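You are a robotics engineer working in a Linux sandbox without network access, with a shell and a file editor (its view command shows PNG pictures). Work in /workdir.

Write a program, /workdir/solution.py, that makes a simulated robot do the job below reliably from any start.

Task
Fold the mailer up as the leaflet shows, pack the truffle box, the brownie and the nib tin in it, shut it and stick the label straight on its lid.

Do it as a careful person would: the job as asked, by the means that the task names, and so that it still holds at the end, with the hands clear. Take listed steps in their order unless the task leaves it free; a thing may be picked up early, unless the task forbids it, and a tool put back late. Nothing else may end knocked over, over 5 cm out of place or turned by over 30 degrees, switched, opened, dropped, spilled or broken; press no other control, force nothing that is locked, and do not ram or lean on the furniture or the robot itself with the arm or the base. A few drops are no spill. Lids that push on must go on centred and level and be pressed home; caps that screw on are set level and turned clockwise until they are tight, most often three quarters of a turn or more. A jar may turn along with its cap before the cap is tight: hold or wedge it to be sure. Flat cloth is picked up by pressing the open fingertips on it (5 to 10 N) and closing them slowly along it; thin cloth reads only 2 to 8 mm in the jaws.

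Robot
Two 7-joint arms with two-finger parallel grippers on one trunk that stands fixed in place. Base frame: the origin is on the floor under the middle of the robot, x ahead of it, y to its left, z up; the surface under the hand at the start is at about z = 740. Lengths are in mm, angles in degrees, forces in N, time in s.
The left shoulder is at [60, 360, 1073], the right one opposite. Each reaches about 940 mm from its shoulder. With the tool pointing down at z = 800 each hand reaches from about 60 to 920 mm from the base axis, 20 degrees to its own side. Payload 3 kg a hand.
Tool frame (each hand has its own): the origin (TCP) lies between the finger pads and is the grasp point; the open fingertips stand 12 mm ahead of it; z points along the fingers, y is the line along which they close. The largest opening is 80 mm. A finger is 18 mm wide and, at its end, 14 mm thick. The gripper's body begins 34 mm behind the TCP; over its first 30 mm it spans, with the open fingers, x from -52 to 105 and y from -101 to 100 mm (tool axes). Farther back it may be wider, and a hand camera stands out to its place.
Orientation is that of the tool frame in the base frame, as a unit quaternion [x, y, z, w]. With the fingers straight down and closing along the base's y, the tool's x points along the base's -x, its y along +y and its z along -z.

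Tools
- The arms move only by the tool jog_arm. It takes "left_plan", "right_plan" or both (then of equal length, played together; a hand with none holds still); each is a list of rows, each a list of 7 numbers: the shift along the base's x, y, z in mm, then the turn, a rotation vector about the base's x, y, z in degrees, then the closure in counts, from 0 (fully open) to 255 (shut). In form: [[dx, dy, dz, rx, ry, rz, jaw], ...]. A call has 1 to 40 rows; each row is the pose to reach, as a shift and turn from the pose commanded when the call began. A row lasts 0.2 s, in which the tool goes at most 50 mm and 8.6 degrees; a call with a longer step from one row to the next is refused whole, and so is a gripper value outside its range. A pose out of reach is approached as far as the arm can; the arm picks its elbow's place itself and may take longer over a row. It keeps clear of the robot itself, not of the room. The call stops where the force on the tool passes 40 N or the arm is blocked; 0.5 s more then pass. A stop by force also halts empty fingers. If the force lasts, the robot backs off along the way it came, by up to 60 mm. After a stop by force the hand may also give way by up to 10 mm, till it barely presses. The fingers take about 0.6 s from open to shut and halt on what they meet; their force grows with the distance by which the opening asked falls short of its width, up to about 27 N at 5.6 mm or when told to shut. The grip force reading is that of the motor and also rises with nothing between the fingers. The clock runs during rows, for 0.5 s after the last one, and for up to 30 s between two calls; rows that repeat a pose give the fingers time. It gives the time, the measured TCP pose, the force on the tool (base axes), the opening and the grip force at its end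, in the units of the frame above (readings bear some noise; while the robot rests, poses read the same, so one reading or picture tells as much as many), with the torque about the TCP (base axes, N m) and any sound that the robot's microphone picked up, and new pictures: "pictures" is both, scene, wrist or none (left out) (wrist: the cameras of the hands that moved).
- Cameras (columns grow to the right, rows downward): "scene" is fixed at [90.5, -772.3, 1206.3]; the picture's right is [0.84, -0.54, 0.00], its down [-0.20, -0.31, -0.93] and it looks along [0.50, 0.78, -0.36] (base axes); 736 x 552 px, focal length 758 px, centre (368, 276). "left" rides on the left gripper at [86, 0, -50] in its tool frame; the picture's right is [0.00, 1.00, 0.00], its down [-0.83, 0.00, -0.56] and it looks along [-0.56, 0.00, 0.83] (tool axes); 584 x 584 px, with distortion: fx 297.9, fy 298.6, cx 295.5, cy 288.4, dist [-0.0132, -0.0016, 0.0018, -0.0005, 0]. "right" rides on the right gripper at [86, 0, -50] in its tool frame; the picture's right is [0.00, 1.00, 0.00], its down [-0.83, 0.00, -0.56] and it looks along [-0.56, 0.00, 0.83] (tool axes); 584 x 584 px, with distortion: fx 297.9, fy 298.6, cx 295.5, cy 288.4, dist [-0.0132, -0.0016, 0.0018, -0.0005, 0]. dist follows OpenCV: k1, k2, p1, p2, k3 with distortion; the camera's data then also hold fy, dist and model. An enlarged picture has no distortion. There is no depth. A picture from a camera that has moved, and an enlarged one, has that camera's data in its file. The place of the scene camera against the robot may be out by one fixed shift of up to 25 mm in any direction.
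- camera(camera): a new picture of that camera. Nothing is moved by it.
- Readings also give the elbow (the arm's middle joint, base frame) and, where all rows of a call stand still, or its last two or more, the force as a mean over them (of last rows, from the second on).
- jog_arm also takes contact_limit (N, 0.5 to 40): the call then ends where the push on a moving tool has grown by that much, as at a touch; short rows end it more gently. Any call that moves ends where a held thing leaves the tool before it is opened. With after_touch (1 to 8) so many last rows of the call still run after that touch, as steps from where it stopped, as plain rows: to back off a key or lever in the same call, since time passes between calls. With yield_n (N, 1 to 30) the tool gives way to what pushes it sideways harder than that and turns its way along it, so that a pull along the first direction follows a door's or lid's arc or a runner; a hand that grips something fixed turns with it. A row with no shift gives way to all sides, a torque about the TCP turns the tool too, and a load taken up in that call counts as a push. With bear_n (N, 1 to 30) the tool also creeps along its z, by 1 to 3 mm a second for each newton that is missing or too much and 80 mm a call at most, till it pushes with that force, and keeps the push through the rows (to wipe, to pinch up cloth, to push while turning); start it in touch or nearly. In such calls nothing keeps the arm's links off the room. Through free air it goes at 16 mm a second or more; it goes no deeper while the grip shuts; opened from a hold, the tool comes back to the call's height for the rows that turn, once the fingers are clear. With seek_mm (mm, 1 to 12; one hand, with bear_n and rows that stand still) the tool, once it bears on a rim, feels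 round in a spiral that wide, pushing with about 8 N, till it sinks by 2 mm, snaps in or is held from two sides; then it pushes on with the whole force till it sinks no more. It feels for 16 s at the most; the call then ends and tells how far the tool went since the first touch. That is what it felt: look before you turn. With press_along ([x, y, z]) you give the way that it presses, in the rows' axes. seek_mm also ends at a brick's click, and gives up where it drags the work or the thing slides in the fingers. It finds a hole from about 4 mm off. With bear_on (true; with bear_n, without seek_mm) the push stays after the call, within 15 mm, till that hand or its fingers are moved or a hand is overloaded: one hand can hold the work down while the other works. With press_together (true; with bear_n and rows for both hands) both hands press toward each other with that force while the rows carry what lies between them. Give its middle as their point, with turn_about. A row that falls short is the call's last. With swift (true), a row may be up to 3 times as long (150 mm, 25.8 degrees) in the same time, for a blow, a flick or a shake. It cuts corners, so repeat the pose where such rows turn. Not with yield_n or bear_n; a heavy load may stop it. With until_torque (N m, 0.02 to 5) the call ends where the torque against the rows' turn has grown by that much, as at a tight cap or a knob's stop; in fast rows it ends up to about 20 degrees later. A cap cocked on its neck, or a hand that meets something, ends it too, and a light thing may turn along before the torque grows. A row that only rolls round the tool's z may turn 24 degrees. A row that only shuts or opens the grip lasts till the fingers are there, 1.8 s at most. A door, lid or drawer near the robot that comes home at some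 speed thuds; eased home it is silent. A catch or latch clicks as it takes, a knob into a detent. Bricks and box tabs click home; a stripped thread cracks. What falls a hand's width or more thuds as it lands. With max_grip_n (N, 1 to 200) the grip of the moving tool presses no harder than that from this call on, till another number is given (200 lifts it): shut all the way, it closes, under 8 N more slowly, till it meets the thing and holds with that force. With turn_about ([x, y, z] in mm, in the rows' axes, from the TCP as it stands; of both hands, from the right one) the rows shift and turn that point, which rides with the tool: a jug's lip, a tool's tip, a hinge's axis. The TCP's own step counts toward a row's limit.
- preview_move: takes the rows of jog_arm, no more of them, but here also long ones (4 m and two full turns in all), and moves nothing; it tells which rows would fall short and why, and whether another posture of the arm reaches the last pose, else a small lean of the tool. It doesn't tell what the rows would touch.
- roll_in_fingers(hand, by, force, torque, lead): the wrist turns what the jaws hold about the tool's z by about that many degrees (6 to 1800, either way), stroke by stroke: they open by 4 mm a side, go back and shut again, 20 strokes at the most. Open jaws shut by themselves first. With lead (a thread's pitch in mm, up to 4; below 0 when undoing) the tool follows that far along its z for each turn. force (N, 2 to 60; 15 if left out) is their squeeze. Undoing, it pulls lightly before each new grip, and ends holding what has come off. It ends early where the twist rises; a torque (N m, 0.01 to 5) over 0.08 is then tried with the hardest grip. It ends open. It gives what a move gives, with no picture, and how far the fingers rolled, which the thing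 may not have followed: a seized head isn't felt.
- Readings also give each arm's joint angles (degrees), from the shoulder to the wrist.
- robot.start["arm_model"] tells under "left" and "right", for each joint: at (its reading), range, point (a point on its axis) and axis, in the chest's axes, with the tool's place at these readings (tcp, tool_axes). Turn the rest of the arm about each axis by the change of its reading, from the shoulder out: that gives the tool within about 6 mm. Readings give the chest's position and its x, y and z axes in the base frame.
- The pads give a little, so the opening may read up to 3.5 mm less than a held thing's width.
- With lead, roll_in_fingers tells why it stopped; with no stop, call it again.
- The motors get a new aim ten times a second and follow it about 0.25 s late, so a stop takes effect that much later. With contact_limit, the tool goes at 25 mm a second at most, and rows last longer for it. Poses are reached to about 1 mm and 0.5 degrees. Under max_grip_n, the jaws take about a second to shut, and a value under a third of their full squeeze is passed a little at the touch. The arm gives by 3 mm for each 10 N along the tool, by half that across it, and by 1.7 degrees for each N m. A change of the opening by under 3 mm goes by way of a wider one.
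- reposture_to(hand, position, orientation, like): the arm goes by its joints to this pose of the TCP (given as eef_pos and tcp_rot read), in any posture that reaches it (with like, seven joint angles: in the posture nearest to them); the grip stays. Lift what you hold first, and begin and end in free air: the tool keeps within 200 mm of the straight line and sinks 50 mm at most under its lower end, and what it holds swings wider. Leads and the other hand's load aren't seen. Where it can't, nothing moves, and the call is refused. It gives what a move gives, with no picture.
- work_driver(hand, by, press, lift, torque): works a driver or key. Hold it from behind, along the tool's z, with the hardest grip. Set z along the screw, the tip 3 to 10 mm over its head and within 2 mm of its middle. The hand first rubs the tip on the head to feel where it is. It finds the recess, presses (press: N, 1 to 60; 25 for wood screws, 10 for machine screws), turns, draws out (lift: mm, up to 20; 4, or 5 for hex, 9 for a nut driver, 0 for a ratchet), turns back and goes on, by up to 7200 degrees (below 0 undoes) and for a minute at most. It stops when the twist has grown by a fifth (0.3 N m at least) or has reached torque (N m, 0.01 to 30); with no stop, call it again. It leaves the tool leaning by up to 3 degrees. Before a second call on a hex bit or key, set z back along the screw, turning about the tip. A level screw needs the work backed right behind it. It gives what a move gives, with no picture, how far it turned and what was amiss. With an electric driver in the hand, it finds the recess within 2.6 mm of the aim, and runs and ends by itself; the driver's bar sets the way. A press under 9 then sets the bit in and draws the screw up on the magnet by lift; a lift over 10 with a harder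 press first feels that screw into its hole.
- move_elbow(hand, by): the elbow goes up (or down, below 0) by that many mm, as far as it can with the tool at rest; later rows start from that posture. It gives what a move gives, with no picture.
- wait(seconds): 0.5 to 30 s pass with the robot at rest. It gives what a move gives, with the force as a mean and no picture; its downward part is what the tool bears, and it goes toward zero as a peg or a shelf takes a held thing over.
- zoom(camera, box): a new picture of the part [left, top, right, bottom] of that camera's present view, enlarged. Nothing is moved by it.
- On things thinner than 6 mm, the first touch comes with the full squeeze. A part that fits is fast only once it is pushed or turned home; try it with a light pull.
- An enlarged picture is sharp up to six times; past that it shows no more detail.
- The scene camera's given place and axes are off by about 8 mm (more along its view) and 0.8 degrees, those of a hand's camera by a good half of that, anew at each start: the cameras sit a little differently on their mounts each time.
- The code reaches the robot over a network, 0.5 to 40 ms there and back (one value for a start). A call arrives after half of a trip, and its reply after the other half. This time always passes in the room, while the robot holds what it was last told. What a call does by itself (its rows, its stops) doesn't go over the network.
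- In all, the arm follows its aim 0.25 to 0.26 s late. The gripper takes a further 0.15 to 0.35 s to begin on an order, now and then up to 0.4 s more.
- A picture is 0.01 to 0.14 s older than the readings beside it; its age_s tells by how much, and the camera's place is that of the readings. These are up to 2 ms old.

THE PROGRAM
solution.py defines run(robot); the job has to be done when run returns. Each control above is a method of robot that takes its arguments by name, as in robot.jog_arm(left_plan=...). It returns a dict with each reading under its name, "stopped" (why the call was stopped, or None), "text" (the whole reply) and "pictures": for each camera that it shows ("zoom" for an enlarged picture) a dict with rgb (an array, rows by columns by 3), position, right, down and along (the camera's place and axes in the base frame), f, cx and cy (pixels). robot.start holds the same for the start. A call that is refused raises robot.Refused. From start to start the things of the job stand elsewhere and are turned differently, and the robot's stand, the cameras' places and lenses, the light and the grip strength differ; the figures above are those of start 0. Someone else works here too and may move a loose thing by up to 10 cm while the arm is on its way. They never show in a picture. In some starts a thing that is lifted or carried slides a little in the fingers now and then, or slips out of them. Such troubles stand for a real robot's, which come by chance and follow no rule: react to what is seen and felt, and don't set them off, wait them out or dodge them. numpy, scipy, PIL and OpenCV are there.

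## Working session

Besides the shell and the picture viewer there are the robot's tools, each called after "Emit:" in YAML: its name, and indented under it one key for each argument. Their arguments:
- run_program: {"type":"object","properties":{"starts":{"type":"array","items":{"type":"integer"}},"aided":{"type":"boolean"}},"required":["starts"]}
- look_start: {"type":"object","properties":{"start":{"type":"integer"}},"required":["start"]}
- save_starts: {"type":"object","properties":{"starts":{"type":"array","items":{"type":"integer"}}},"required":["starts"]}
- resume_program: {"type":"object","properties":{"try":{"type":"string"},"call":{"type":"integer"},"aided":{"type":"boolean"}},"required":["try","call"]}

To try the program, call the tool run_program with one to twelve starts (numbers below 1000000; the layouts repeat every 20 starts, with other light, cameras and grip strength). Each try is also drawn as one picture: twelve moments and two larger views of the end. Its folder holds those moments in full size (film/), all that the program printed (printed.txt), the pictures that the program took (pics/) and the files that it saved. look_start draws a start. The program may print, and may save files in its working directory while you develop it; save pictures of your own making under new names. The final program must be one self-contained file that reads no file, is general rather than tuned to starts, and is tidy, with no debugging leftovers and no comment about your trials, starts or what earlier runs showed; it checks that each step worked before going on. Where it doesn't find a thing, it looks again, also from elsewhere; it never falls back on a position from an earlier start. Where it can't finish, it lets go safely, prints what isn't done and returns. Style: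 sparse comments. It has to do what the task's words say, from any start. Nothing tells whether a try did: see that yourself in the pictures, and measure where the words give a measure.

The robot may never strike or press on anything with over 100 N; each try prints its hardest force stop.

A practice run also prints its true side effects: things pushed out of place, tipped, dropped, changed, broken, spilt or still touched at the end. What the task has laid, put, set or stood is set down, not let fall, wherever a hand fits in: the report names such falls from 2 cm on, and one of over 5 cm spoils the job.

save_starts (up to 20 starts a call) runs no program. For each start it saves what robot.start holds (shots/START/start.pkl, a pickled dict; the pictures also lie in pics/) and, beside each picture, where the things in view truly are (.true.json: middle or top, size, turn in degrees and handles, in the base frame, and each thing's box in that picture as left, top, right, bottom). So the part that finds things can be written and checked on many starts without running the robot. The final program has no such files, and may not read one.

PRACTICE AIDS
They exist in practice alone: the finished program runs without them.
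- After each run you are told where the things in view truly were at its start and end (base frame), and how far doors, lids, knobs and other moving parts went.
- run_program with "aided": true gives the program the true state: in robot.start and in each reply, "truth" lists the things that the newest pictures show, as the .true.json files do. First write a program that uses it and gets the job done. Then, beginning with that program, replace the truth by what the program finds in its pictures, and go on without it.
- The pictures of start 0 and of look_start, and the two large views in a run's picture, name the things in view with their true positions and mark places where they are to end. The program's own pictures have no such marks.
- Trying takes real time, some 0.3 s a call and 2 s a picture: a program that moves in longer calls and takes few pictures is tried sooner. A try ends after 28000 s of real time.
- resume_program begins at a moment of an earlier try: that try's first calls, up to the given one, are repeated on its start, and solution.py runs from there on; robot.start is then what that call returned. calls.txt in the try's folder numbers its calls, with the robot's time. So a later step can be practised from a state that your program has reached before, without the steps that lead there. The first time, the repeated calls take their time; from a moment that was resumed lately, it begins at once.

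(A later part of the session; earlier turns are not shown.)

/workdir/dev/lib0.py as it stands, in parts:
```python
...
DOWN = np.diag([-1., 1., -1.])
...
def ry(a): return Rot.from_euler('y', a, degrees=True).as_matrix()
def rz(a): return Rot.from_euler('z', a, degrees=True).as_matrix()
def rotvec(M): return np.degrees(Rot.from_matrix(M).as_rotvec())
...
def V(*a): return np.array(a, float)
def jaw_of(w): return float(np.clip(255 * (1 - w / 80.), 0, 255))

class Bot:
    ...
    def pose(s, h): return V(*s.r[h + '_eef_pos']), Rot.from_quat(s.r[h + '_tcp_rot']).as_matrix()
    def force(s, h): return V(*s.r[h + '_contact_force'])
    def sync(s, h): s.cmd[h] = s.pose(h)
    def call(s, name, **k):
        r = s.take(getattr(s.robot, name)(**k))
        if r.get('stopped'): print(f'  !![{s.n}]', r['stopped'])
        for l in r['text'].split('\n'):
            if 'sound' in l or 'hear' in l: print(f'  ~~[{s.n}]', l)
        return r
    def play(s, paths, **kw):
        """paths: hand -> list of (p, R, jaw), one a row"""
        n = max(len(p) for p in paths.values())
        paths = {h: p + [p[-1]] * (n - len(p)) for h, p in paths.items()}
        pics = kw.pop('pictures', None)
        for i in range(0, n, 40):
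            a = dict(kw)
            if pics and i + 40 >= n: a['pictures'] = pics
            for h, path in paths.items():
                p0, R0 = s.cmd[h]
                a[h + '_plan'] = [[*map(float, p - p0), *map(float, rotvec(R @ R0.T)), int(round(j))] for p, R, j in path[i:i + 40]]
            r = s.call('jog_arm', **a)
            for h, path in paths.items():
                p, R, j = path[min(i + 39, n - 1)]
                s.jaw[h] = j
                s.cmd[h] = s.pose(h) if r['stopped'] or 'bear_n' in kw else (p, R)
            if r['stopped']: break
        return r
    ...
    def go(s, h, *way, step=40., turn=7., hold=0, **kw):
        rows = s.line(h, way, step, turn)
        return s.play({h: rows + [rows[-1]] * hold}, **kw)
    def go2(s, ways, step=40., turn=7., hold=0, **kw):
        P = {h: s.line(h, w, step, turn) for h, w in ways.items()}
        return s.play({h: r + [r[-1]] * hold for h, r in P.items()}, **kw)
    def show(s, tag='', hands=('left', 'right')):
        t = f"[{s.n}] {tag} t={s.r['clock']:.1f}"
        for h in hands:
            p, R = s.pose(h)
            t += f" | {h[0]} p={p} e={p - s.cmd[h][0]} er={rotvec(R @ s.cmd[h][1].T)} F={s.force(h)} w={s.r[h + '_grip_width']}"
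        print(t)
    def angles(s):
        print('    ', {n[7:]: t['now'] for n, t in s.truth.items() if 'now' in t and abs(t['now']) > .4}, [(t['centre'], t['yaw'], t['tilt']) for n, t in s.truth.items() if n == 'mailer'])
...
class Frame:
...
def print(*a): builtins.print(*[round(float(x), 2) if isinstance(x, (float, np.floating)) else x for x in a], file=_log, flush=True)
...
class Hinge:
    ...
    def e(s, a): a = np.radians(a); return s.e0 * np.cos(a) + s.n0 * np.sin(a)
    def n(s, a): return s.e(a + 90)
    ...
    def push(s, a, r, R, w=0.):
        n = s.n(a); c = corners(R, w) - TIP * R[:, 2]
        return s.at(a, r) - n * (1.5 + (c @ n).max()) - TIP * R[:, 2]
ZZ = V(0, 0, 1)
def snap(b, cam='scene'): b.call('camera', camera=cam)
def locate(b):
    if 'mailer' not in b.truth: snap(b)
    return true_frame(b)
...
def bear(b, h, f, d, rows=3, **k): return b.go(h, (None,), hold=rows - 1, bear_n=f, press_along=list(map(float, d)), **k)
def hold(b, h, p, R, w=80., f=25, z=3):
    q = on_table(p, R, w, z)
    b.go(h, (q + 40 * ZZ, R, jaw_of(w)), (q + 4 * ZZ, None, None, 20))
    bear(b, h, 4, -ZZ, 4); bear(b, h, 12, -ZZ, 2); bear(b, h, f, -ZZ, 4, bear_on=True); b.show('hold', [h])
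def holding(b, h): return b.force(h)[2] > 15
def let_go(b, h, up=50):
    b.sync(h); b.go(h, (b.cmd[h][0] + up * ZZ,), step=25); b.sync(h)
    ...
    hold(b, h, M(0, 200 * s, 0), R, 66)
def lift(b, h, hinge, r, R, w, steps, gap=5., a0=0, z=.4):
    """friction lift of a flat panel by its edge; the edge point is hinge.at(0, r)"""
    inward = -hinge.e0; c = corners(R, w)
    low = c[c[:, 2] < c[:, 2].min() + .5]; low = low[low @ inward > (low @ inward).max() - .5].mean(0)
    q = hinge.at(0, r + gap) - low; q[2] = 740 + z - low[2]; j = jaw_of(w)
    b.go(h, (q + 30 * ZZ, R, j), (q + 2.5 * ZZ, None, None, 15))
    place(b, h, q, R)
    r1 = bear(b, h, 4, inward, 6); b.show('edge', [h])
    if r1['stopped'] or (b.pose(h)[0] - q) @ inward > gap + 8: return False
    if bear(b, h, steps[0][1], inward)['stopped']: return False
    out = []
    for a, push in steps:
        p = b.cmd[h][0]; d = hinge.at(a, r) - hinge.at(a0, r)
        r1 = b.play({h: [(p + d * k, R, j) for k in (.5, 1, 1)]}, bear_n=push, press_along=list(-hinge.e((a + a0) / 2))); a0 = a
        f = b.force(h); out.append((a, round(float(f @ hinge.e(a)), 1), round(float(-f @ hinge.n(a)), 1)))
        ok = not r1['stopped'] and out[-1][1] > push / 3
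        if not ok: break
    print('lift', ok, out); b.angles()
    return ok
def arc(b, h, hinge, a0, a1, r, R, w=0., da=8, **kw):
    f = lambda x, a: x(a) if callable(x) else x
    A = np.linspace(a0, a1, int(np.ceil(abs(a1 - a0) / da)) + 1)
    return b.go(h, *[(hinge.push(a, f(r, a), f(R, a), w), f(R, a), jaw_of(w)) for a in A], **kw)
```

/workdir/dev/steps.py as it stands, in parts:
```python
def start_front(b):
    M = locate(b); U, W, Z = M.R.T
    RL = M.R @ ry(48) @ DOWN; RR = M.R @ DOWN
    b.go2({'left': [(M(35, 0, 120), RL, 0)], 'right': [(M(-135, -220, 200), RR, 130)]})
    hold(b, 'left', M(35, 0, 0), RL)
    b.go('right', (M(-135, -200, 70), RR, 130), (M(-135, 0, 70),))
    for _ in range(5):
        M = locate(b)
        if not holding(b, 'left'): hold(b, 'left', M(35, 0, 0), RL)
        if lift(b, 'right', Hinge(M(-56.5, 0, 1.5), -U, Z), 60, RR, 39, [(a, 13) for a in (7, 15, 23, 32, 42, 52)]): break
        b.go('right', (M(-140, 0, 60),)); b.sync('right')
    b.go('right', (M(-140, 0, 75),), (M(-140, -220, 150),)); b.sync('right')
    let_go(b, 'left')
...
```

View /tmp/m.png

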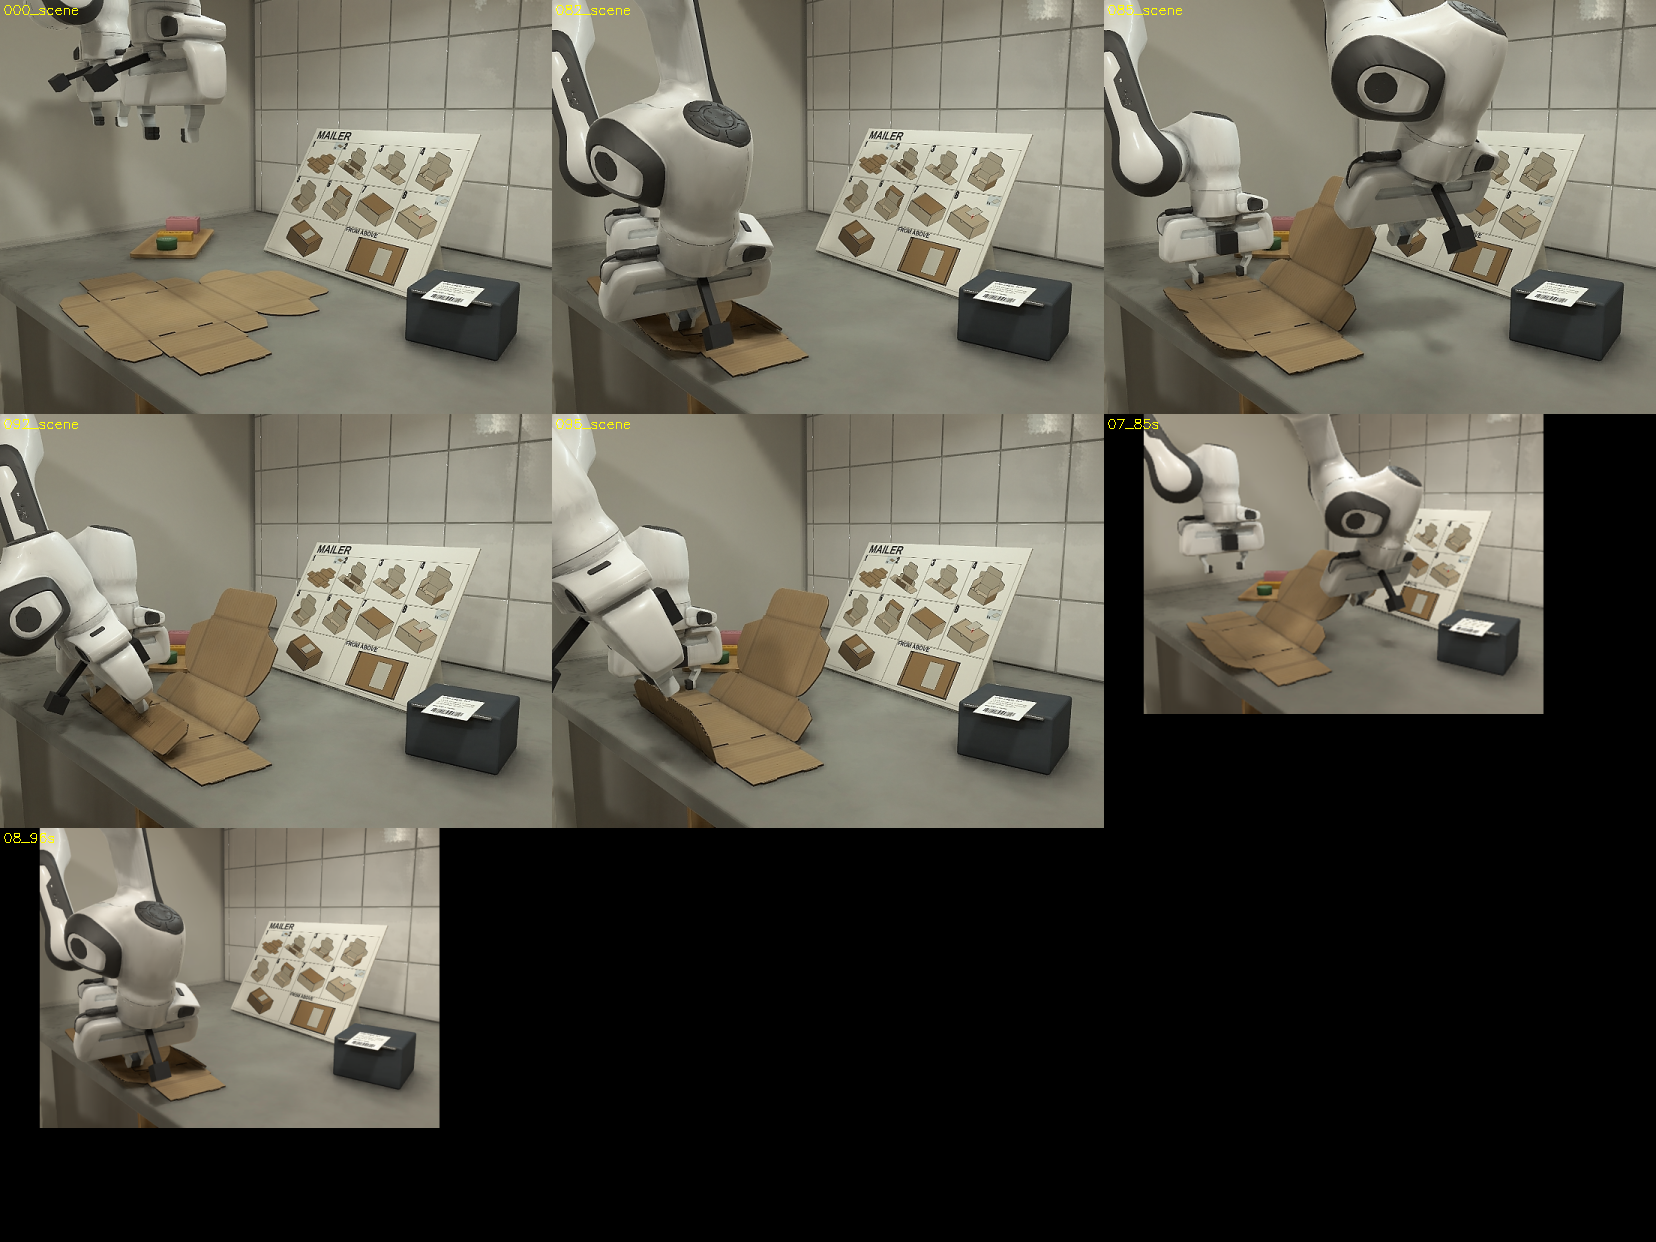

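```bash
cd /workdir/dev; tail -3 ../runs/022_start19/calls.txt; cat > e5.py <<'EOF'
def run(robot):
    b = Bot(robot); snap(b); b.angles(); b.jaw['right'] = jaw_of(39)
    M = locate(b); U, W, Z = M.R.T
    R = M.R @ ry(-28) @ DOWN; F = Hinge(M(-56.5, 10, 1.5), -U, Z)
    def st(tag, a):
        b.call('wait', seconds=1)
        f = V(*b.r['right_mean force']); t = b.truth.get('mailer front wall', {}).get('now', a)
        print(tag, t, 'M', -f @ F.n(t) * .046, 'N', f @ F.e(t))
    b.go('right', (M(-130, 10, 100), R), (F.push(55, 46, R, 39),)); st('free', 76)
    for a in (80, 90, 105, 120, 135, 120, 105, 90, 60):
        b.go('right', (F.push(a, 46, R, 39),), step=6); st(f'at {a}', a)
    for k in range(3):
        arc(b, 'right', F, 70, 143, 46, R, 39); st('fold', 143); arc(b, 'right', F, 140, 60, 46, R, 39); st('rest', 76)
    arc(b, 'right', F, 70, 143, 46, R, 39); st('fold', 143); b.call('wait', seconds=30); st('dwell', 143)
    arc(b, 'right', F, 140, 60, 46, R, 39); st('rest', 76)
    R = M.R @ DOWN
    b.go('right', (M(-100, 10, 110), R), (M(-30, 10, 110),), (M(-30, 10, 57),))
    for u in (-55, -62, -70, -78, -45):
        b.go('right', (M(u, 10, 57),), step=6); st(f'out {u}', 70)
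    b.go('right', (M(-45, 10, 120),)); st('end', 70)
EOF
cat lib0.py steps.py e5.py > ../solution.py
```

```text
75 117.6 s jog_arm
76 119.8 s jog_arm
77 119.8 s camera
```

Emit:
resume_program:
  try: "runs/022_start19"
  call: 77
  aided: true

```text
start 19: the program ran to its end; ended at 210 s after 52 calls; force stops 4, the hardest at 40 N; side effects: post box left inner is still touched; picture: runs/023_start19/film.png
truly, at the start (base frame, mm): mailer middle [503.0, 12.0, 741.0], turned -96.0 degrees; truffle box middle [825.0, 437.0, 770.0], turned -135.0 degrees; mailer inside top [507.0, 11.0, 743.0], turned -96.0 degrees; brownie middle [765.0, 377.0, 761.0], turned -132.0 degrees; nib tin middle [706.0, 319.0, 763.0], turned -45.0 degrees; label middle [711.0, -360.0, 815.0], turned -76.0 degrees; mailer right outer wall middle [489.0, -116.0, 741.0], turned to -0.0 degrees (shut 90.0, open 0.0); mailer right wall top middle [485.0, -150.0, 741.0], turned to 0.0 degrees (shut 90.0, open 0.0); mailer right front ear middle [405.0, -98.0, 741.0], turned to -0.0 degrees (shut 90.0, open 0.0); mailer right back ear middle [575.0, -117.0, 741.0], turned to 0.0 degrees (shut 90.0, open 0.0); mailer right inner wall middle [481.0, -183.0, 741.0], turned to 0.0 degrees (shut 90.0, open 0.0); mailer front wall middle [417.0, 21.0, 741.0], turned to 0.0 degrees (shut 90.0, open 0.0); mailer back wall middle [590.0, 2.0, 741.0], turned to -0.0 degrees (shut 90.0, open 0.0); mailer left inner wall middle [524.0, 207.0, 741.0], turned to 0.0 degrees (shut 90.0, open 0.0); mailer left wall top middle [521.0, 174.0, 741.0], turned to 0.0 degrees (shut 90.0, open 0.0); mailer right lid wing middle [663.0, -116.0, 741.0], turned to 0.0 degrees (shut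 90.0, open 0.0)
truly, at the end (base frame, mm): mailer middle [509.0, 15.0, 742.0], turned -98.0 degrees; truffle box middle [825.0, 437.0, 770.0], turned -135.0 degrees; mailer inside top [513.0, 14.0, 743.0], turned -98.0 degrees; brownie middle [765.0, 377.0, 761.0], turned -132.0 degrees; nib tin middle [706.0, 319.0, 763.0], turned -45.0 degrees; label middle [711.0, -360.0, 815.0], turned -76.0 degrees; mailer left inner wall middle [535.0, 209.0, 741.0], turned to 0.6 degrees (shut 90.0, open 0.0); mailer left wall top middle [530.0, 176.0, 741.0], turned to -0.5 degrees (shut 90.0, open 0.0); mailer left outer wall middle [526.0, 143.0, 742.0], turned to -0.0 degrees (shut 90.0, open 0.0); mailer left front ear middle [440.0, 145.0, 742.0], turned to -0.0 degrees (shut 90.0, open 0.0); mailer left back ear middle [610.0, 122.0, 742.0], turned to 0.0 degrees (shut 90.0, open 0.0); mailer left lid wing middle [695.0, 100.0, 742.0], turned to 0.0 degrees (shut 90.0, open 0.0); mailer front wall middle [423.0, 26.0, 742.0], turned to 0.9 degrees (shut 90.0, open 0.0); mailer back wall middle [595.0, 3.0, 742.0], turned to -0.0 degrees (shut 90.0, open 0.0); mailer right front ear middle [408.0, -93.0, 742.0], turned to -0.0 degrees (shut 90.0, open 0.0); mailer lid middle [680.0, -8.0, 742.0], turned to 0.0 degrees (shut 90.0, open 0.0)
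truly, parts that move: mailer right outer wall turns from 90 (shut) to 0 (open) degrees: -0 at the start, -0 to 0.2 on the way, 0 at the end; mailer right wall top turns from 90 (shut) to 0 (open) degrees: 0 at the start, 0 to 0 on the way, -0 at the end; mailer right front ear turns from 90 (shut) to 0 (open) degrees: -0 at the start, -0 to -0 on the way, -0 at the end; mailer right back ear turns from 90 (shut) to 0 (open) degrees: 0 at the start, 0 to 0.2 on the way, 0.2 at the end; mailer right inner wall turns from 90 (shut) to 0 (open) degrees: 0 at the start, 0 to 0 on the way, -0 at the end; mailer front wall turns from 90 (shut) to 0 (open) degrees: 0 at the start, 0 to 1.1 on the way, 0.9 at the end; mailer back wall turns from 90 (shut) to 0 (open) degrees: -0 at the start, -0 to -0 on the way, -0 at the end; mailer left inner wall turns from 90 (shut) to 0 (open) degrees: 0 at the start, 0 to 0.6 on the way, 0.6 at the end
```

```bash
cd /workdir; ./L
```

```text
/workdir/runs/023_start19
     {'left inner wall': 0.5, 'left wall top': -0.5, 'front wall': 1.0} [([508.0, 15.0, 742.0], -98.0, 0)]
free 1.0 M -0.0 N -0.24
at 80 1.0 M 0.0 N -0.02
at 90 1.0 M 0.0 N -0.01
at 105 1.0 M -0.01 N 0.03
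at 120 1.0 M 0.0 N 0.06
at 135 1.0 M -0.0 N 0.08
at 120 1.0 M 0.0 N 0.26
at 105 0.9 M -0.01 N 0.18
at 90 0.9 M -0.01 N -0.06
at 60 0.9 M 0.01 N 0.01
fold 0.9 M 0.0 N -0.09
rest 0.9 M 0.01 N -0.02
fold 0.9 M -0.01 N -0.06
rest 0.9 M 0.0 N -0.03
fold 0.9 M -0.01 N 0.02
rest 0.9 M 0.0 N -0.12
fold 0.9 M -0.01 N -0.19
dwell 0.9 M 0.01 N 0.06
rest 0.9 M -0.0 N -0.15
out -55 0.9 M -0.0 N -0.13
out -62 0.9 M -0.0 N -0.07
out -70 0.9 M -0.01 N -0.1
out -78 0.9 M -0.01 N 0.06
out -45 0.9 M 0.0 N 0.11
end 0.9 M 0.01 N 0.17
```

```bash
cd /workdir/dev; cat >> steps.py <<'EOF'
def drag(b, h, c, yaw, f=12):
    M = locate(b); T = Frame(c, yaw)
    hold(b, h, M(0, 0, 0), M.R @ DOWN, f=f)
    p, R = b.cmd[h]
    b.go(h, (p + T.c - M.c, T.R @ M.R.T @ R), step=10, turn=4, bear_n=f, press_along=[0, 0, -1]); b.show('dragged', [h]); b.angles()
    let_go(b, h)
EOF
cat > e5.py <<'EOF'
def run(robot):
    b = Bot(robot)
    b.go('left', ([500, 50, 900],))
    drag(b, 'left', [530, -10], 0)
    M = locate(b); U, W, Z = M.R.T
    RL = M.R @ ry(48) @ DOWN; RR = M.R @ DOWN
    b.go2({'left': [(M(35, 0, 120), RL, 0)], 'right': [(M(-135, -220, 200), RR, 130)]})
    hold(b, 'left', M(35, 0, 0), RL)
    b.go('right', (M(-135, -200, 70), RR, 130), (M(-135, 0, 70),))
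    if not lift(b, 'right', Hinge(M(-56.5, 0, 1.5), -U, Z), 60, RR, 39, [(a, 13) for a in (7, 15, 23, 32, 42, 52)]): return
    M = locate(b)
    R = M.R @ ry(-28) @ DOWN; F = Hinge(M(-56.5, 0, 1.5), -U, Z)
    b.go('right', (M(-150, 0, 70), R), (M(-140, 0, 20),), (M(-122, 0, 20), None, None, 8), (M(-105, 0, 28), None, None, 8))
    def st(tag):
        b.call('wait', seconds=1)
        f = V(*b.r['right_mean force']); t = b.truth['mailer front wall']['now']
        print(tag, t, 'M', -f @ F.n(t) * .046, 'N', f @ F.e(t), b.truth.get('mailer right front ear', {}).get('now'))
    arc(b, 'right', F, 55, 120, 46, R, 39); st('120')
    for a in (128, 134, 140, 146, 130, 115, 100, 85, 60, 85, 100, 115, 130):
        b.go('right', (F.push(a, 46, R, 39),), step=5); st(f'at {a}')
    for k in range(2):
        arc(b, 'right', F, 130, 146, 46, R, 39); st('fold'); arc(b, 'right', F, 140, 60, 46, R, 39); st('rest'); arc(b, 'right', F, 60, 130, 46, R, 39)
    arc(b, 'right', F, 130, 146, 46, R, 39); st('fold'); b.call('wait', seconds=30); st('dwell')
    arc(b, 'right', F, 140, 60, 46, R, 39); st('rest')
    R = M.R @ ry(-20) @ DOWN
    b.go('right', (M(-100, 0, 90), R), (M(-55, 0, 90),), (M(-50, 0, 60),))
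    for u in (-60, -68, -76, -84, -50):
        b.go('right', (M(u, 0, 58),), step=6); st(f'out {u}')
EOF
cat lib0.py steps.py e5.py > ../solution.py
```

```text
(no output)
```

Emit:
run_program:
  starts: [19]
  aided: true

```text
start 19: the program ran to its end; ended at 20 s after 18 calls; force stops 0; side effects: post box is still touched; post box left side is still touched; picture: runs/024_start19/film.png
truly, at the start (base frame, mm): mailer middle [503.0, 12.0, 741.0], turned -96.0 degrees; truffle box middle [825.0, 437.0, 770.0], turned -135.0 degrees; mailer inside top [507.0, 11.0, 743.0], turned -96.0 degrees; brownie middle [765.0, 377.0, 761.0], turned -132.0 degrees; nib tin middle [706.0, 319.0, 763.0], turned -45.0 degrees; label middle [711.0, -360.0, 815.0], turned -76.0 degrees; mailer right outer wall middle [489.0, -116.0, 741.0], turned to -0.0 degrees (shut 90.0, open 0.0); mailer right wall top middle [485.0, -150.0, 741.0], turned to 0.0 degrees (shut 90.0, open 0.0); mailer right front ear middle [405.0, -98.0, 741.0], turned to -0.0 degrees (shut 90.0, open 0.0); mailer right back ear middle [575.0, -117.0, 741.0], turned to 0.0 degrees (shut 90.0, open 0.0); mailer right inner wall middle [481.0, -183.0, 741.0], turned to 0.0 degrees (shut 90.0, open 0.0); mailer front wall middle [417.0, 21.0, 741.0], turned to 0.0 degrees (shut 90.0, open 0.0); mailer back wall middle [590.0, 2.0, 741.0], turned to -0.0 degrees (shut 90.0, open 0.0); mailer left inner wall middle [524.0, 207.0, 741.0], turned to 0.0 degrees (shut 90.0, open 0.0); mailer left wall top middle [521.0, 174.0, 741.0], turned to 0.0 degrees (shut 90.0, open 0.0); mailer right lid wing middle [663.0, -116.0, 741.0], turned to 0.0 degrees (shut 90.0, open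 0.0)
truly, at the end (base frame, mm): mailer middle [504.0, 11.0, 741.0], turned -96.0 degrees; truffle box middle [825.0, 437.0, 770.0], turned -135.0 degrees; mailer inside top [508.0, 11.0, 743.0], turned -96.0 degrees; brownie middle [765.0, 377.0, 761.0], turned -132.0 degrees; nib tin middle [706.0, 319.0, 763.0], turned -45.0 degrees; label middle [711.0, -360.0, 815.0], turned -76.0 degrees; mailer left outer wall middle [518.0, 140.0, 741.0], turned to 0.0 degrees (shut 90.0, open 0.0); mailer back wall middle [590.0, 2.0, 741.0], turned to 0.0 degrees (shut 90.0, open 0.0); mailer left back ear middle [602.0, 121.0, 741.0], turned to 0.0 degrees (shut 90.0, open 0.0); mailer left wall top middle [522.0, 173.0, 742.0], turned to 0.0 degrees (shut 90.0, open 0.0); mailer front wall middle [418.0, 21.0, 742.0], turned to 0.0 degrees (shut 90.0, open 0.0); mailer left front ear middle [432.0, 140.0, 742.0], turned to 0.0 degrees (shut 90.0, open 0.0); mailer right outer wall middle [490.0, -117.0, 742.0], turned to 0.0 degrees (shut 90.0, open 0.0); mailer left inner wall middle [525.0, 206.0, 742.0], turned to -0.0 degrees (shut 90.0, open 0.0); mailer right front ear middle [405.0, -98.0, 742.0], turned to -0.0 degrees (shut 90.0, open 0.0); mailer right wall top middle [486.0, -151.0, 742.0], turned to -0.0 degrees (shut 90.0, open 0.0)
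truly, parts that move: mailer right outer wall turns from 90 (shut) to 0 (open) degrees: -0 at the start, -0 to -0 on the way, 0 at the end; mailer right wall top turns from 90 (shut) to 0 (open) degrees: 0 at the start, 0 to 0 on the way, -0 at the end; mailer right front ear turns from 90 (shut) to 0 (open) degrees: -0 at the start, -0 to -0 on the way, -0 at the end; mailer right back ear turns from 90 (shut) to 0 (open) degrees: 0 at the start, 0 to 0 on the way, 0 at the end; mailer right inner wall turns from 90 (shut) to 0 (open) degrees: 0 at the start, 0 to 0 on the way, 0 at the end; mailer front wall turns from 90 (shut) to 0 (open) degrees: 0 at the start, 0 to 0 on the way, 0 at the end; mailer back wall turns from 90 (shut) to 0 (open) degrees: -0 at the start, -0 to -0 on the way, 0 at the end; mailer left inner wall turns from 90 (shut) to 0 (open) degrees: 0 at the start, 0 to 0 on the way, -0 at the end
```

```bash
cd /workdir; ./L
```

```text
/workdir/runs/024_start19
[5] hold t=6.7 | l p=[508.2  74.3 873.8] e=[0. 0. 0.] F=[ 0.  -0.1  0.9] w=79.8
[6] dragged t=7.4 | l p=[510.7  72.  871.1] e=[0. 0. 0.] F=[ 0.4 -0.6 -0.2] w=79.8
     {} [([503.0, 12.0, 741.0], -96.0, 0)]
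[12] hold t=14.2 | l p=[515.2  66.1 755.4] e=[0. 0. 0.] F=[-6.9  3.3 23.5] w=79.7
[18] edge t=20.4 | r p=[476.  -69.7 869.8] e=[0. 0. 0.] F=[-0.6  0.  -0.3] w=38.8
```

```bash
cd /workdir/dev; python3 - <<'EOF'
s=open('lib0.py').read()
s=s.replace("""                s.cmd[h] = s.pose(h) if r['stopped'] or 'bear_n' in kw else (p, R)
""","""                short = np.linalg.norm(s.pose(h)[0] - p) > 9 or np.linalg.norm(rotvec(s.pose(h)[1] @ R.T)) > 5
                if short and not r['stopped'] and 'bear_n' not in kw: print(f'  !![{s.n}] short', h, p, s.pose(h)[0] - p, rotvec(s.pose(h)[1] @ R.T), s.force(h), r['text'].split('\\n')[0][:150])
                s.cmd[h] = s.pose(h) if r['stopped'] or short or 'bear_n' in kw else (p, R)
""")
open('lib0.py','w').write(s)
s=open('e5.py').read()
s=s.replace("b.go('left', ([500, 50, 900],))","b.go2({'left': [([500, 200, 950],)], 'right': [([420, -330, 960],)]})")
open('e5.py','w').write(s)
EOF
cat lib0.py steps.py e5.py > ../solution.py
```

```text
(no output)
```

Emit:
run_program:
  starts: [19]
  aided: true

```text
start 19: the program ran to its end; ended at 26 s after 19 calls; force stops 2, the hardest at 40 N; side effects: post box is still touched; picture: runs/025_start19/film.png
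truly, at the start (base frame, mm): mailer middle [503.0, 12.0, 741.0], turned -96.0 degrees; truffle box middle [825.0, 437.0, 770.0], turned -135.0 degrees; mailer inside top [507.0, 11.0, 743.0], turned -96.0 degrees; brownie middle [765.0, 377.0, 761.0], turned -132.0 degrees; nib tin middle [706.0, 319.0, 763.0], turned -45.0 degrees; label middle [711.0, -360.0, 815.0], turned -76.0 degrees; mailer right outer wall middle [489.0, -116.0, 741.0], turned to -0.0 degrees (shut 90.0, open 0.0); mailer right wall top middle [485.0, -150.0, 741.0], turned to 0.0 degrees (shut 90.0, open 0.0); mailer right front ear middle [405.0, -98.0, 741.0], turned to -0.0 degrees (shut 90.0, open 0.0); mailer right back ear middle [575.0, -117.0, 741.0], turned to 0.0 degrees (shut 90.0, open 0.0); mailer right inner wall middle [481.0, -183.0, 741.0], turned to 0.0 degrees (shut 90.0, open 0.0); mailer front wall middle [417.0, 21.0, 741.0], turned to 0.0 degrees (shut 90.0, open 0.0); mailer back wall middle [590.0, 2.0, 741.0], turned to -0.0 degrees (shut 90.0, open 0.0); mailer left inner wall middle [524.0, 207.0, 741.0], turned to 0.0 degrees (shut 90.0, open 0.0); mailer left wall top middle [521.0, 174.0, 741.0], turned to 0.0 degrees (shut 90.0, open 0.0); mailer right lid wing middle [663.0, -116.0, 741.0], turned to 0.0 degrees (shut 90.0, open 0.0)
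truly, at the end (base frame, mm): mailer middle [506.0, 10.0, 741.0], turned -96.0 degrees; truffle box middle [825.0, 437.0, 770.0], turned -135.0 degrees; mailer inside top [510.0, 10.0, 743.0], turned -96.0 degrees; brownie middle [765.0, 377.0, 761.0], turned -132.0 degrees; nib tin middle [706.0, 319.0, 763.0], turned -45.0 degrees; label middle [711.0, -360.0, 815.0], turned -76.0 degrees; mailer front wall middle [420.0, 20.0, 742.0], turned to 0.0 degrees (shut 90.0, open 0.0); mailer back wall middle [593.0, 1.0, 742.0], turned to 0.0 degrees (shut 90.0, open 0.0); mailer right front ear middle [409.0, -100.0, 742.0], turned to 0.0 degrees (shut 90.0, open 0.0); mailer left front ear middle [434.0, 139.0, 742.0], turned to 0.0 degrees (shut 90.0, open 0.0); mailer left back ear middle [604.0, 121.0, 742.0], turned to 0.0 degrees (shut 90.0, open 0.0); mailer right back ear middle [579.0, -118.0, 742.0], turned to 0.1 degrees (shut 90.0, open 0.0); mailer left outer wall middle [520.0, 139.0, 742.0], turned to 0.3 degrees (shut 90.0, open 0.0); mailer right outer wall middle [493.0, -118.0, 742.0], turned to 0.0 degrees (shut 90.0, open 0.0); mailer lid middle [678.0, -8.0, 742.0], turned to -0.0 degrees (shut 90.0, open 0.0); mailer left wall top middle [524.0, 172.0, 742.0], turned to -0.0 degrees (shut 90.0, open 0.0)
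truly, parts that move: mailer right outer wall turns from 90 (shut) to 0 (open) degrees: -0 at the start, -0 to 0.1 on the way, 0 at the end; mailer right wall top turns from 90 (shut) to 0 (open) degrees: 0 at the start, 0 to 0 on the way, -0 at the end; mailer right front ear turns from 90 (shut) to 0 (open) degrees: -0 at the start, -0 to -0 on the way, 0 at the end; mailer right back ear turns from 90 (shut) to 0 (open) degrees: 0 at the start, 0 to 0.1 on the way, 0.1 at the end; mailer right inner wall turns from 90 (shut) to 0 (open) degrees: 0 at the start, 0 to 0 on the way, 0 at the end; mailer front wall turns from 90 (shut) to 0 (open) degrees: 0 at the start, 0 to 0.1 on the way, 0 at the end; mailer back wall turns from 90 (shut) to 0 (open) degrees: -0 at the start, -0 to -0 on the way, 0 at the end; mailer left inner wall turns from 90 (shut) to 0 (open) degrees: 0 at the start, 0 to 0 on the way, 0 at the end
```

```bash
cd /workdir; ./L
```

```text
/workdir/runs/025_start19
[5] hold t=7.9 | l p=[503.   11.7 755.2] e=[0. 0. 0.] F=[-2.7  2.  13.6] w=79.8
  !![6] stopped in row 2 (left hand): the force on the tool passed its limit at 40 N (the readings are from after the stop); the commanded pose is now the measured one
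[6] dragged t=8.7 | l p=[504.4   9.4 755.3] e=[0. 0. 0.] F=[-0.8  0.4  0.5] w=79.8
     {} [([504.0, 11.0, 741.0], -96.0, 0)]
[12] hold t=16.5 | l p=[539.4   7.3 757.3] e=[0. 0. 0.] F=[-6.7  3.4 25.2] w=79.8
[18] edge t=25.3 | r p=[379.1  24.1 753. ] e=[0. 0. 0.] F=[-4.5  0.3 -0.5] w=38.8
  !![19] stopped in row 2 (left hand): the force on the tool passed its limit at 40 N (the readings are from after the stop); the commanded pose is now the measured one
```

```bash
cd /workdir/dev; python3 - <<'EOF'
s=open('lib0.py').read()
s=s.replace("def hold(b, h, p, R, w=80., f=25, z=3):","def hold(b, h, p, R, w=80., f=20, z=3):")
s=s.replace("bear(b, h, 4, -ZZ, 4); bear(b, h, 12, -ZZ, 2); bear(b, h, f, -ZZ, 4, bear_on=True); b.show('hold', [h])","""bear(b, h, 4, -ZZ, 5)
    if f > 12: bear(b, h, 11, -ZZ, 2)
    bear(b, h, f, -ZZ, 4, bear_on=True); b.show('hold', [h])""")
s=s.replace("return b.force(h)[2] > 15","return b.force(h)[2] > 12")
s=s.replace("    if bear(b, h, steps[0][1], inward)['stopped']: return False\n","""    for f in np.arange(7.5, steps[0][1] + 1, 3.5):
        if bear(b, h, min(f, steps[0][1]), inward, 2)['stopped']: return False
""").replace("a0=0, z=.4):","a0=0, z=.6):")
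open('lib0.py','w').write(s)
s=open('steps.py').read()
s=s.replace("f=12):","f=6):").replace("step=10, turn=4,","step=3, turn=3,").replace("(a, 13)","(a, 11)")
open('steps.py','w').write(s)
s=open('e5.py').read()
s=s.replace("(a, 13)","(a, 11)")
open('e5.py','w').write(s)
EOF
cat lib0.py steps.py e5.py > ../solution.py
```

```text
(no output)
```

Emit:
run_program:
  starts: [19]
  aided: true

```text
start 19: the program ran to its end; ended at 31 s after 21 calls; force stops 0; side effects: post box is still touched; picture: runs/026_start19/film.png
truly, at the start (base frame, mm): mailer middle [503.0, 12.0, 741.0], turned -96.0 degrees; truffle box middle [825.0, 437.0, 770.0], turned -135.0 degrees; mailer inside top [507.0, 11.0, 743.0], turned -96.0 degrees; brownie middle [765.0, 377.0, 761.0], turned -132.0 degrees; nib tin middle [706.0, 319.0, 763.0], turned -45.0 degrees; label middle [711.0, -360.0, 815.0], turned -76.0 degrees; mailer right outer wall middle [489.0, -116.0, 741.0], turned to -0.0 degrees (shut 90.0, open 0.0); mailer right wall top middle [485.0, -150.0, 741.0], turned to 0.0 degrees (shut 90.0, open 0.0); mailer right front ear middle [405.0, -98.0, 741.0], turned to -0.0 degrees (shut 90.0, open 0.0); mailer right back ear middle [575.0, -117.0, 741.0], turned to 0.0 degrees (shut 90.0, open 0.0); mailer right inner wall middle [481.0, -183.0, 741.0], turned to 0.0 degrees (shut 90.0, open 0.0); mailer front wall middle [417.0, 21.0, 741.0], turned to 0.0 degrees (shut 90.0, open 0.0); mailer back wall middle [590.0, 2.0, 741.0], turned to -0.0 degrees (shut 90.0, open 0.0); mailer left inner wall middle [524.0, 207.0, 741.0], turned to 0.0 degrees (shut 90.0, open 0.0); mailer left wall top middle [521.0, 174.0, 741.0], turned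 to 0.0 degrees (shut 90.0, open 0.0); mailer right lid wing middle [663.0, -116.0, 741.0], turned to 0.0 degrees (shut 90.0, open 0.0)
truly, at the end (base frame, mm): mailer middle [521.0, 2.0, 741.0], turned -95.0 degrees; truffle box middle [825.0, 437.0, 770.0], turned -135.0 degrees; mailer inside top [525.0, 2.0, 743.0], turned -95.0 degrees; brownie middle [765.0, 377.0, 761.0], turned -132.0 degrees; nib tin middle [706.0, 319.0, 763.0], turned -45.0 degrees; label middle [711.0, -360.0, 815.0], turned -76.0 degrees; mailer front wall middle [434.0, 10.0, 743.0], turned to 3.0 degrees (shut 90.0, open 0.0); mailer back wall middle [607.0, -5.0, 742.0], turned to 0.1 degrees (shut 90.0, open 0.0); mailer right front ear middle [425.0, -110.0, 743.0], turned to 0.0 degrees (shut 90.0, open 0.0); mailer left front ear middle [446.0, 129.0, 743.0], turned to 0.0 degrees (shut 90.0, open 0.0); mailer right back ear middle [596.0, -124.0, 742.0], turned to 0.0 degrees (shut 90.0, open 0.0); mailer left back ear middle [616.0, 115.0, 742.0], turned to 0.0 degrees (shut 90.0, open 0.0); mailer right outer wall middle [510.0, -126.0, 742.0], turned to 0.2 degrees (shut 90.0, open 0.0); mailer left outer wall middle [532.0, 131.0, 741.0], turned to 0.0 degrees (shut 90.0, open 0.0); mailer lid middle [692.0, -12.0, 742.0], turned to -0.0 degrees (shut 90.0, open 0.0); mailer right wall top middle [507.0, -160.0, 742.0], turned to -0.0 degrees (shut 90.0, open 0.0)
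truly, parts that move: mailer right outer wall turns from 90 (shut) to 0 (open) degrees: -0 at the start, -0 to 0.2 on the way, 0.2 at the end; mailer right wall top turns from 90 (shut) to 0 (open) degrees: 0 at the start, 0 to 0 on the way, -0 at the end; mailer right front ear turns from 90 (shut) to 0 (open) degrees: -0 at the start, -0 to -0 on the way, 0 at the end; mailer right back ear turns from 90 (shut) to 0 (open) degrees: 0 at the start, 0 to 0 on the way, 0 at the end; mailer right inner wall turns from 90 (shut) to 0 (open) degrees: 0 at the start, 0 to 0 on the way, 0 at the end; mailer front wall turns from 90 (shut) to 0 (open) degrees: 0 at the start, 0 to 19.4 on the way, 3 at the end; mailer back wall turns from 90 (shut) to 0 (open) degrees: -0 at the start, -0 to 0.1 on the way, 0.1 at the end; mailer left inner wall turns from 90 (shut) to 0 (open) degrees: 0 at the start, 0 to 0 on the way, 0 at the end
```

```bash
cd /workdir; ./L
```

```text
/workdir/runs/026_start19
[4] hold t=7.2 | l p=[502.9  11.6 755.3] e=[0. 0. 0.] F=[ 0.3 -0.2  4. ] w=79.7
[5] dragged t=10.1 | l p=[529.4 -10.5 755.4] e=[0. 0. 0.] F=[-1.7  1.3  3.6] w=79.8
     {} [([516.0, 3.0, 741.0], -95.0, 0)]
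[11] hold t=18.2 | l p=[551.5  -0.3 757.7] e=[0. 0. 0.] F=[-4.9  2.9 20.2] w=79.8
[15] edge t=24.4 | r p=[390.6  13.2 753.1] e=[0. 0. 0.] F=[-3.6  0.4  1.4] w=38.7
lift False [(7, 8.3, 1.6), (15, 11.1, 3.5), (23, 9.6, 4.4), (32, 0.3, 0.2)]
     {'front wall': 3.0} [([521.0, 2.0, 741.0], -95.0, 0)]
```

```bash
cd /workdir/dev; python3 - <<'EOF'
s=open('e5.py').read()
s=s.replace("    drag(b, 'left', [530, -10], 0)\n","""    M = locate(b)
    hold(b, 'left', M(0, 0, 0), M.R @ DOWN, f=6)
    for f, st_, d, yaw, be in ((10, 2, V(20, 0, 0), 0, 1), (15, 1, V(0, -15, 0), 0, 1), (6, 1, V(0, 15, 0), 0, 1), (10, 4, V(0, -20, 0), 0, 1), (10, 2, V(0, 0, 0), 12, 1), (10, 2, V(10, 10, 0), -6, 0)):
        bear(b, 'left', f, -ZZ); p, R = b.cmd['left']; M0 = locate(b)
        kw = dict(bear_n=f, press_along=[0, 0, -1]) if be else {}
        b.go('left', (p + d, rz(yaw) @ R), step=st_, turn=st_, **kw); M1 = locate(b)
        print('drag', f, st_, d, yaw, '->', M1.c - M0.c, M1.yaw - M0.yaw, b.pose('left')[0] - p, b.force('left'))
    let_go(b, 'left')
""")
s=s.replace("""    if not lift(b, 'right', Hinge(M(-56.5, 0, 1.5), -U, Z), 60, RR, 39, [(a, 11) for a in (7, 15, 23, 32, 42, 52)]): return
""","""    for _ in range(5):
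        M = locate(b)
        if not holding(b, 'left'): hold(b, 'left', M(35, 0, 0), RL)
        if lift(b, 'right', Hinge(M(-56.5, 0, 1.5), -U, Z), 60, RR, 39, [(a, 11) for a in (8, 17, 27, 38, 52)], z=.4): break
        b.go('right', (M(-140, 0, 60),)); b.sync('right')
""")
open('e5.py','w').write(s)
EOF
cat lib0.py steps.py e5.py > ../solution.py
```

```text
(no output)
```

Emit:
run_program:
  starts: [19]
  aided: true

```text
start 19: the program ran to its end; ended at 178 s after 101 calls; force stops 3, the hardest at 40 N; side effects: post box is still touched; picture: runs/027_start19/film.png
truly, at the start (base frame, mm): mailer middle [503.0, 12.0, 741.0], turned -96.0 degrees; truffle box middle [825.0, 437.0, 770.0], turned -135.0 degrees; mailer inside top [507.0, 11.0, 743.0], turned -96.0 degrees; brownie middle [765.0, 377.0, 761.0], turned -132.0 degrees; nib tin middle [706.0, 319.0, 763.0], turned -45.0 degrees; label middle [711.0, -360.0, 815.0], turned -76.0 degrees; mailer right outer wall middle [489.0, -116.0, 741.0], turned to -0.0 degrees (shut 90.0, open 0.0); mailer right wall top middle [485.0, -150.0, 741.0], turned to 0.0 degrees (shut 90.0, open 0.0); mailer right front ear middle [405.0, -98.0, 741.0], turned to -0.0 degrees (shut 90.0, open 0.0); mailer right back ear middle [575.0, -117.0, 741.0], turned to 0.0 degrees (shut 90.0, open 0.0); mailer right inner wall middle [481.0, -183.0, 741.0], turned to 0.0 degrees (shut 90.0, open 0.0); mailer front wall middle [417.0, 21.0, 741.0], turned to 0.0 degrees (shut 90.0, open 0.0); mailer back wall middle [590.0, 2.0, 741.0], turned to -0.0 degrees (shut 90.0, open 0.0); mailer left inner wall middle [524.0, 207.0, 741.0], turned to 0.0 degrees (shut 90.0, open 0.0);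 mailer left wall top middle [521.0, 174.0, 741.0], turned to 0.0 degrees (shut 90.0, open 0.0); mailer right lid wing middle [663.0, -116.0, 741.0], turned to 0.0 degrees (shut 90.0, open 0.0)
truly, at the end (base frame, mm): mailer middle [534.0, 8.0, 741.0], turned -97.0 degrees; truffle box middle [825.0, 437.0, 770.0], turned -135.0 degrees; mailer inside top [538.0, 7.0, 743.0], turned -97.0 degrees; brownie middle [765.0, 377.0, 761.0], turned -132.0 degrees; nib tin middle [706.0, 319.0, 763.0], turned -45.0 degrees; label middle [711.0, -360.0, 815.0], turned -76.0 degrees; mailer front wall middle [467.0, 16.0, 770.0], turned to 69.8 degrees (shut 90.0, open 0.0); mailer back wall middle [620.0, -3.0, 741.0], turned to 0.0 degrees (shut 90.0, open 0.0); mailer right front ear middle [449.0, -102.0, 768.0], turned to -8.8 degrees (shut 90.0, open 0.0); mailer left front ear middle [479.0, 135.0, 768.0], turned to -8.8 degrees (shut 90.0, open 0.0); mailer right back ear middle [604.0, -122.0, 742.0], turned to 0.1 degrees (shut 90.0, open 0.0); mailer left back ear middle [634.0, 116.0, 742.0], turned to 0.0 degrees (shut 90.0, open 0.0); mailer right outer wall middle [518.0, -120.0, 742.0], turned to 0.0 degrees (shut 90.0, open 0.0); mailer left outer wall middle [550.0, 136.0, 742.0], turned to 0.1 degrees (shut 90.0, open 0.0); mailer lid middle [705.0, -14.0, 742.0], turned to -0.0 degrees (shut 90.0, open 0.0); mailer right wall top middle [513.0, -154.0, 742.0], turned to -0.0 degrees (shut 90.0, open 0.0)
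truly, parts that move: mailer right outer wall turns from 90 (shut) to 0 (open) degrees: -0 at the start, -0 to 0.2 on the way, 0 at the end; mailer right wall top turns from 90 (shut) to 0 (open) degrees: 0 at the start, 0 to 0 on the way, -0 at the end; mailer right front ear turns from 90 (shut) to 0 (open) degrees: -0 at the start, -25.7 to -0 on the way, -8.8 at the end; mailer right back ear turns from 90 (shut) to 0 (open) degrees: 0 at the start, 0 to 0.1 on the way, 0.1 at the end; mailer right inner wall turns from 90 (shut) to 0 (open) degrees: 0 at the start, 0 to 0 on the way, 0 at the end; mailer front wall turns from 90 (shut) to 0 (open) degrees: 0 at the start, 0 to 145.6 on the way, 69.8 at the end; mailer back wall turns from 90 (shut) to 0 (open) degrees: -0 at the start, -0 to 0.4 on the way, 0 at the end; mailer left inner wall turns from 90 (shut) to 0 (open) degrees: 0 at the start, 0 to 0 on the way, 0 at the end
```

```bash
cd /workdir; ./L
```

```text
/workdir/runs/027_start19
[4] hold t=7.2 | l p=[502.7  11.2 755.3] e=[0. 0. 0.] F=[0.2 0.3 4.7] w=79.8
  !![6] stopped in row 10 (left hand): the force on the tool passed its limit at 40 N (the readings are from after the stop); the commanded pose is now the measured one
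drag 10 2 [20.  0.  0.] 0 -> [12. -1.  0.] 0.0 [18.3 -0.2  0.1] [-1.1  0.3  2.3]
  !![8] stopped in row 6 (left hand): the force on the tool passed its limit at 40 N (the readings are from after the stop); the commanded pose is now the measured one
drag 15 1 [  0. -15.   0.] 0 -> [ 1. -2.  0.] 0.0 [ 1.2 -4.  -0.1] [0.2 0.2 1. ]
drag 6 1 [ 0. 15.  0.] 0 -> [1. 5. 0.] 0.0 [ 0.  14.4 -0.2] [-0.5 -1.   5.3]
drag 10 4 [  0. -20.   0.] 0 -> [ 1. -8.  0.] 0.0 [  0.1 -18.7   0.1] [-2.4  4.5 13.9]
drag 10 2 [0. 0. 0.] 12 -> [ 0. -1.  0.] 1.0 [ 0.2 -1.5  0.2] [-0.9  0.7 10.8]
drag 10 2 [10. 10.  0.] -6 -> [7. 5. 0.] -2.0 [ 9.2  8.4 -0.1] [-0.4 -2.8  9.6]
[22] hold t=35.2 | l p=[562.1   4.3 757.6] e=[0. 0. 0.] F=[-4.2  2.1 20. ] w=80.0
[26] edge t=42.2 | r p=[401.3  24.7 752.5] e=[0. 0. 0.] F=[-4.   0.1 -0.3] w=38.7
  !![29] stopped in row 2 (left hand): the force on the tool passed its limit at 40 N (the readings are from after the stop); the commanded pose is now the measured one
lift False [(8, 0.4, -0.4)]
     {'front wall': 1.1} [([529.0, 8.0, 741.0], -97.0, 0)]
[34] hold t=51.6 | l p=[566.    2.7 757.5] e=[0. 0. 0.] F=[-4.   2.4 20.1] w=80.0
[38] edge t=56.3 | r p=[403.7  23.2 752.3] e=[0. 0. 0.] F=[-3.3 -0.8  2. ] w=39.0
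lift True [(8, 8.4, 2.4), (17, 7.6, 4.4), (27, 9.6, 4.9), (38, 8.7, 5.1), (52, 6.0, 3.3)]
     {'front wall': 53.7} [([534.0, 7.0, 741.0], -97.0, 0)]
120 122.6 M 0.12 N -2.06 0.0
at 128 130.2 M 0.1 N 0.77 0.0
at 134 135.1 M 0.17 N -0.66 -1.5
at 140 140.0 M 0.3 N -1.58 -10.6
at 146 145.5 M 0.43 N -3.71 -24.6
at 130 132.7 M 0.09 N -1.46 -8.8
at 115 118.1 M 0.07 N 0.74 -8.8
at 100 103.8 M 0.06 N -0.16 -8.8
at 85 88.4 M 0.02 N -0.13 -8.8
at 60 84.0 M -0.01 N 0.0 -8.8
at 85 88.8 M 0.02 N -0.13 -8.8
at 100 103.3 M 0.03 N -0.06 -8.8
at 115 118.2 M 0.05 N -0.63 -8.8
at 130 132.7 M 0.07 N -0.58 -8.8
fold 145.4 M 0.4 N -3.49 -24.6
rest 85.3 M -0.0 N -0.34 -9.5
fold 145.6 M 0.4 N -1.54 -25.2
rest 86.0 M 0.02 N -0.15 -10.4
fold 145.5 M 0.37 N -2.17 -25.2
dwell 145.6 M 0.35 N -1.45 -25.7
rest 86.9 M -0.01 N 0.03 -11.9
out -60 78.1 M -0.01 N 0.2 -11.9
out -68 70.2 M 0.0 N 0.18 -11.9
out -76 61.5 M -0.06 N -0.23 -9.8
out -84 54.0 M -0.07 N 0.19 -7.1
out -50 69.8 M -0.0 N 0.18 -8.8
```

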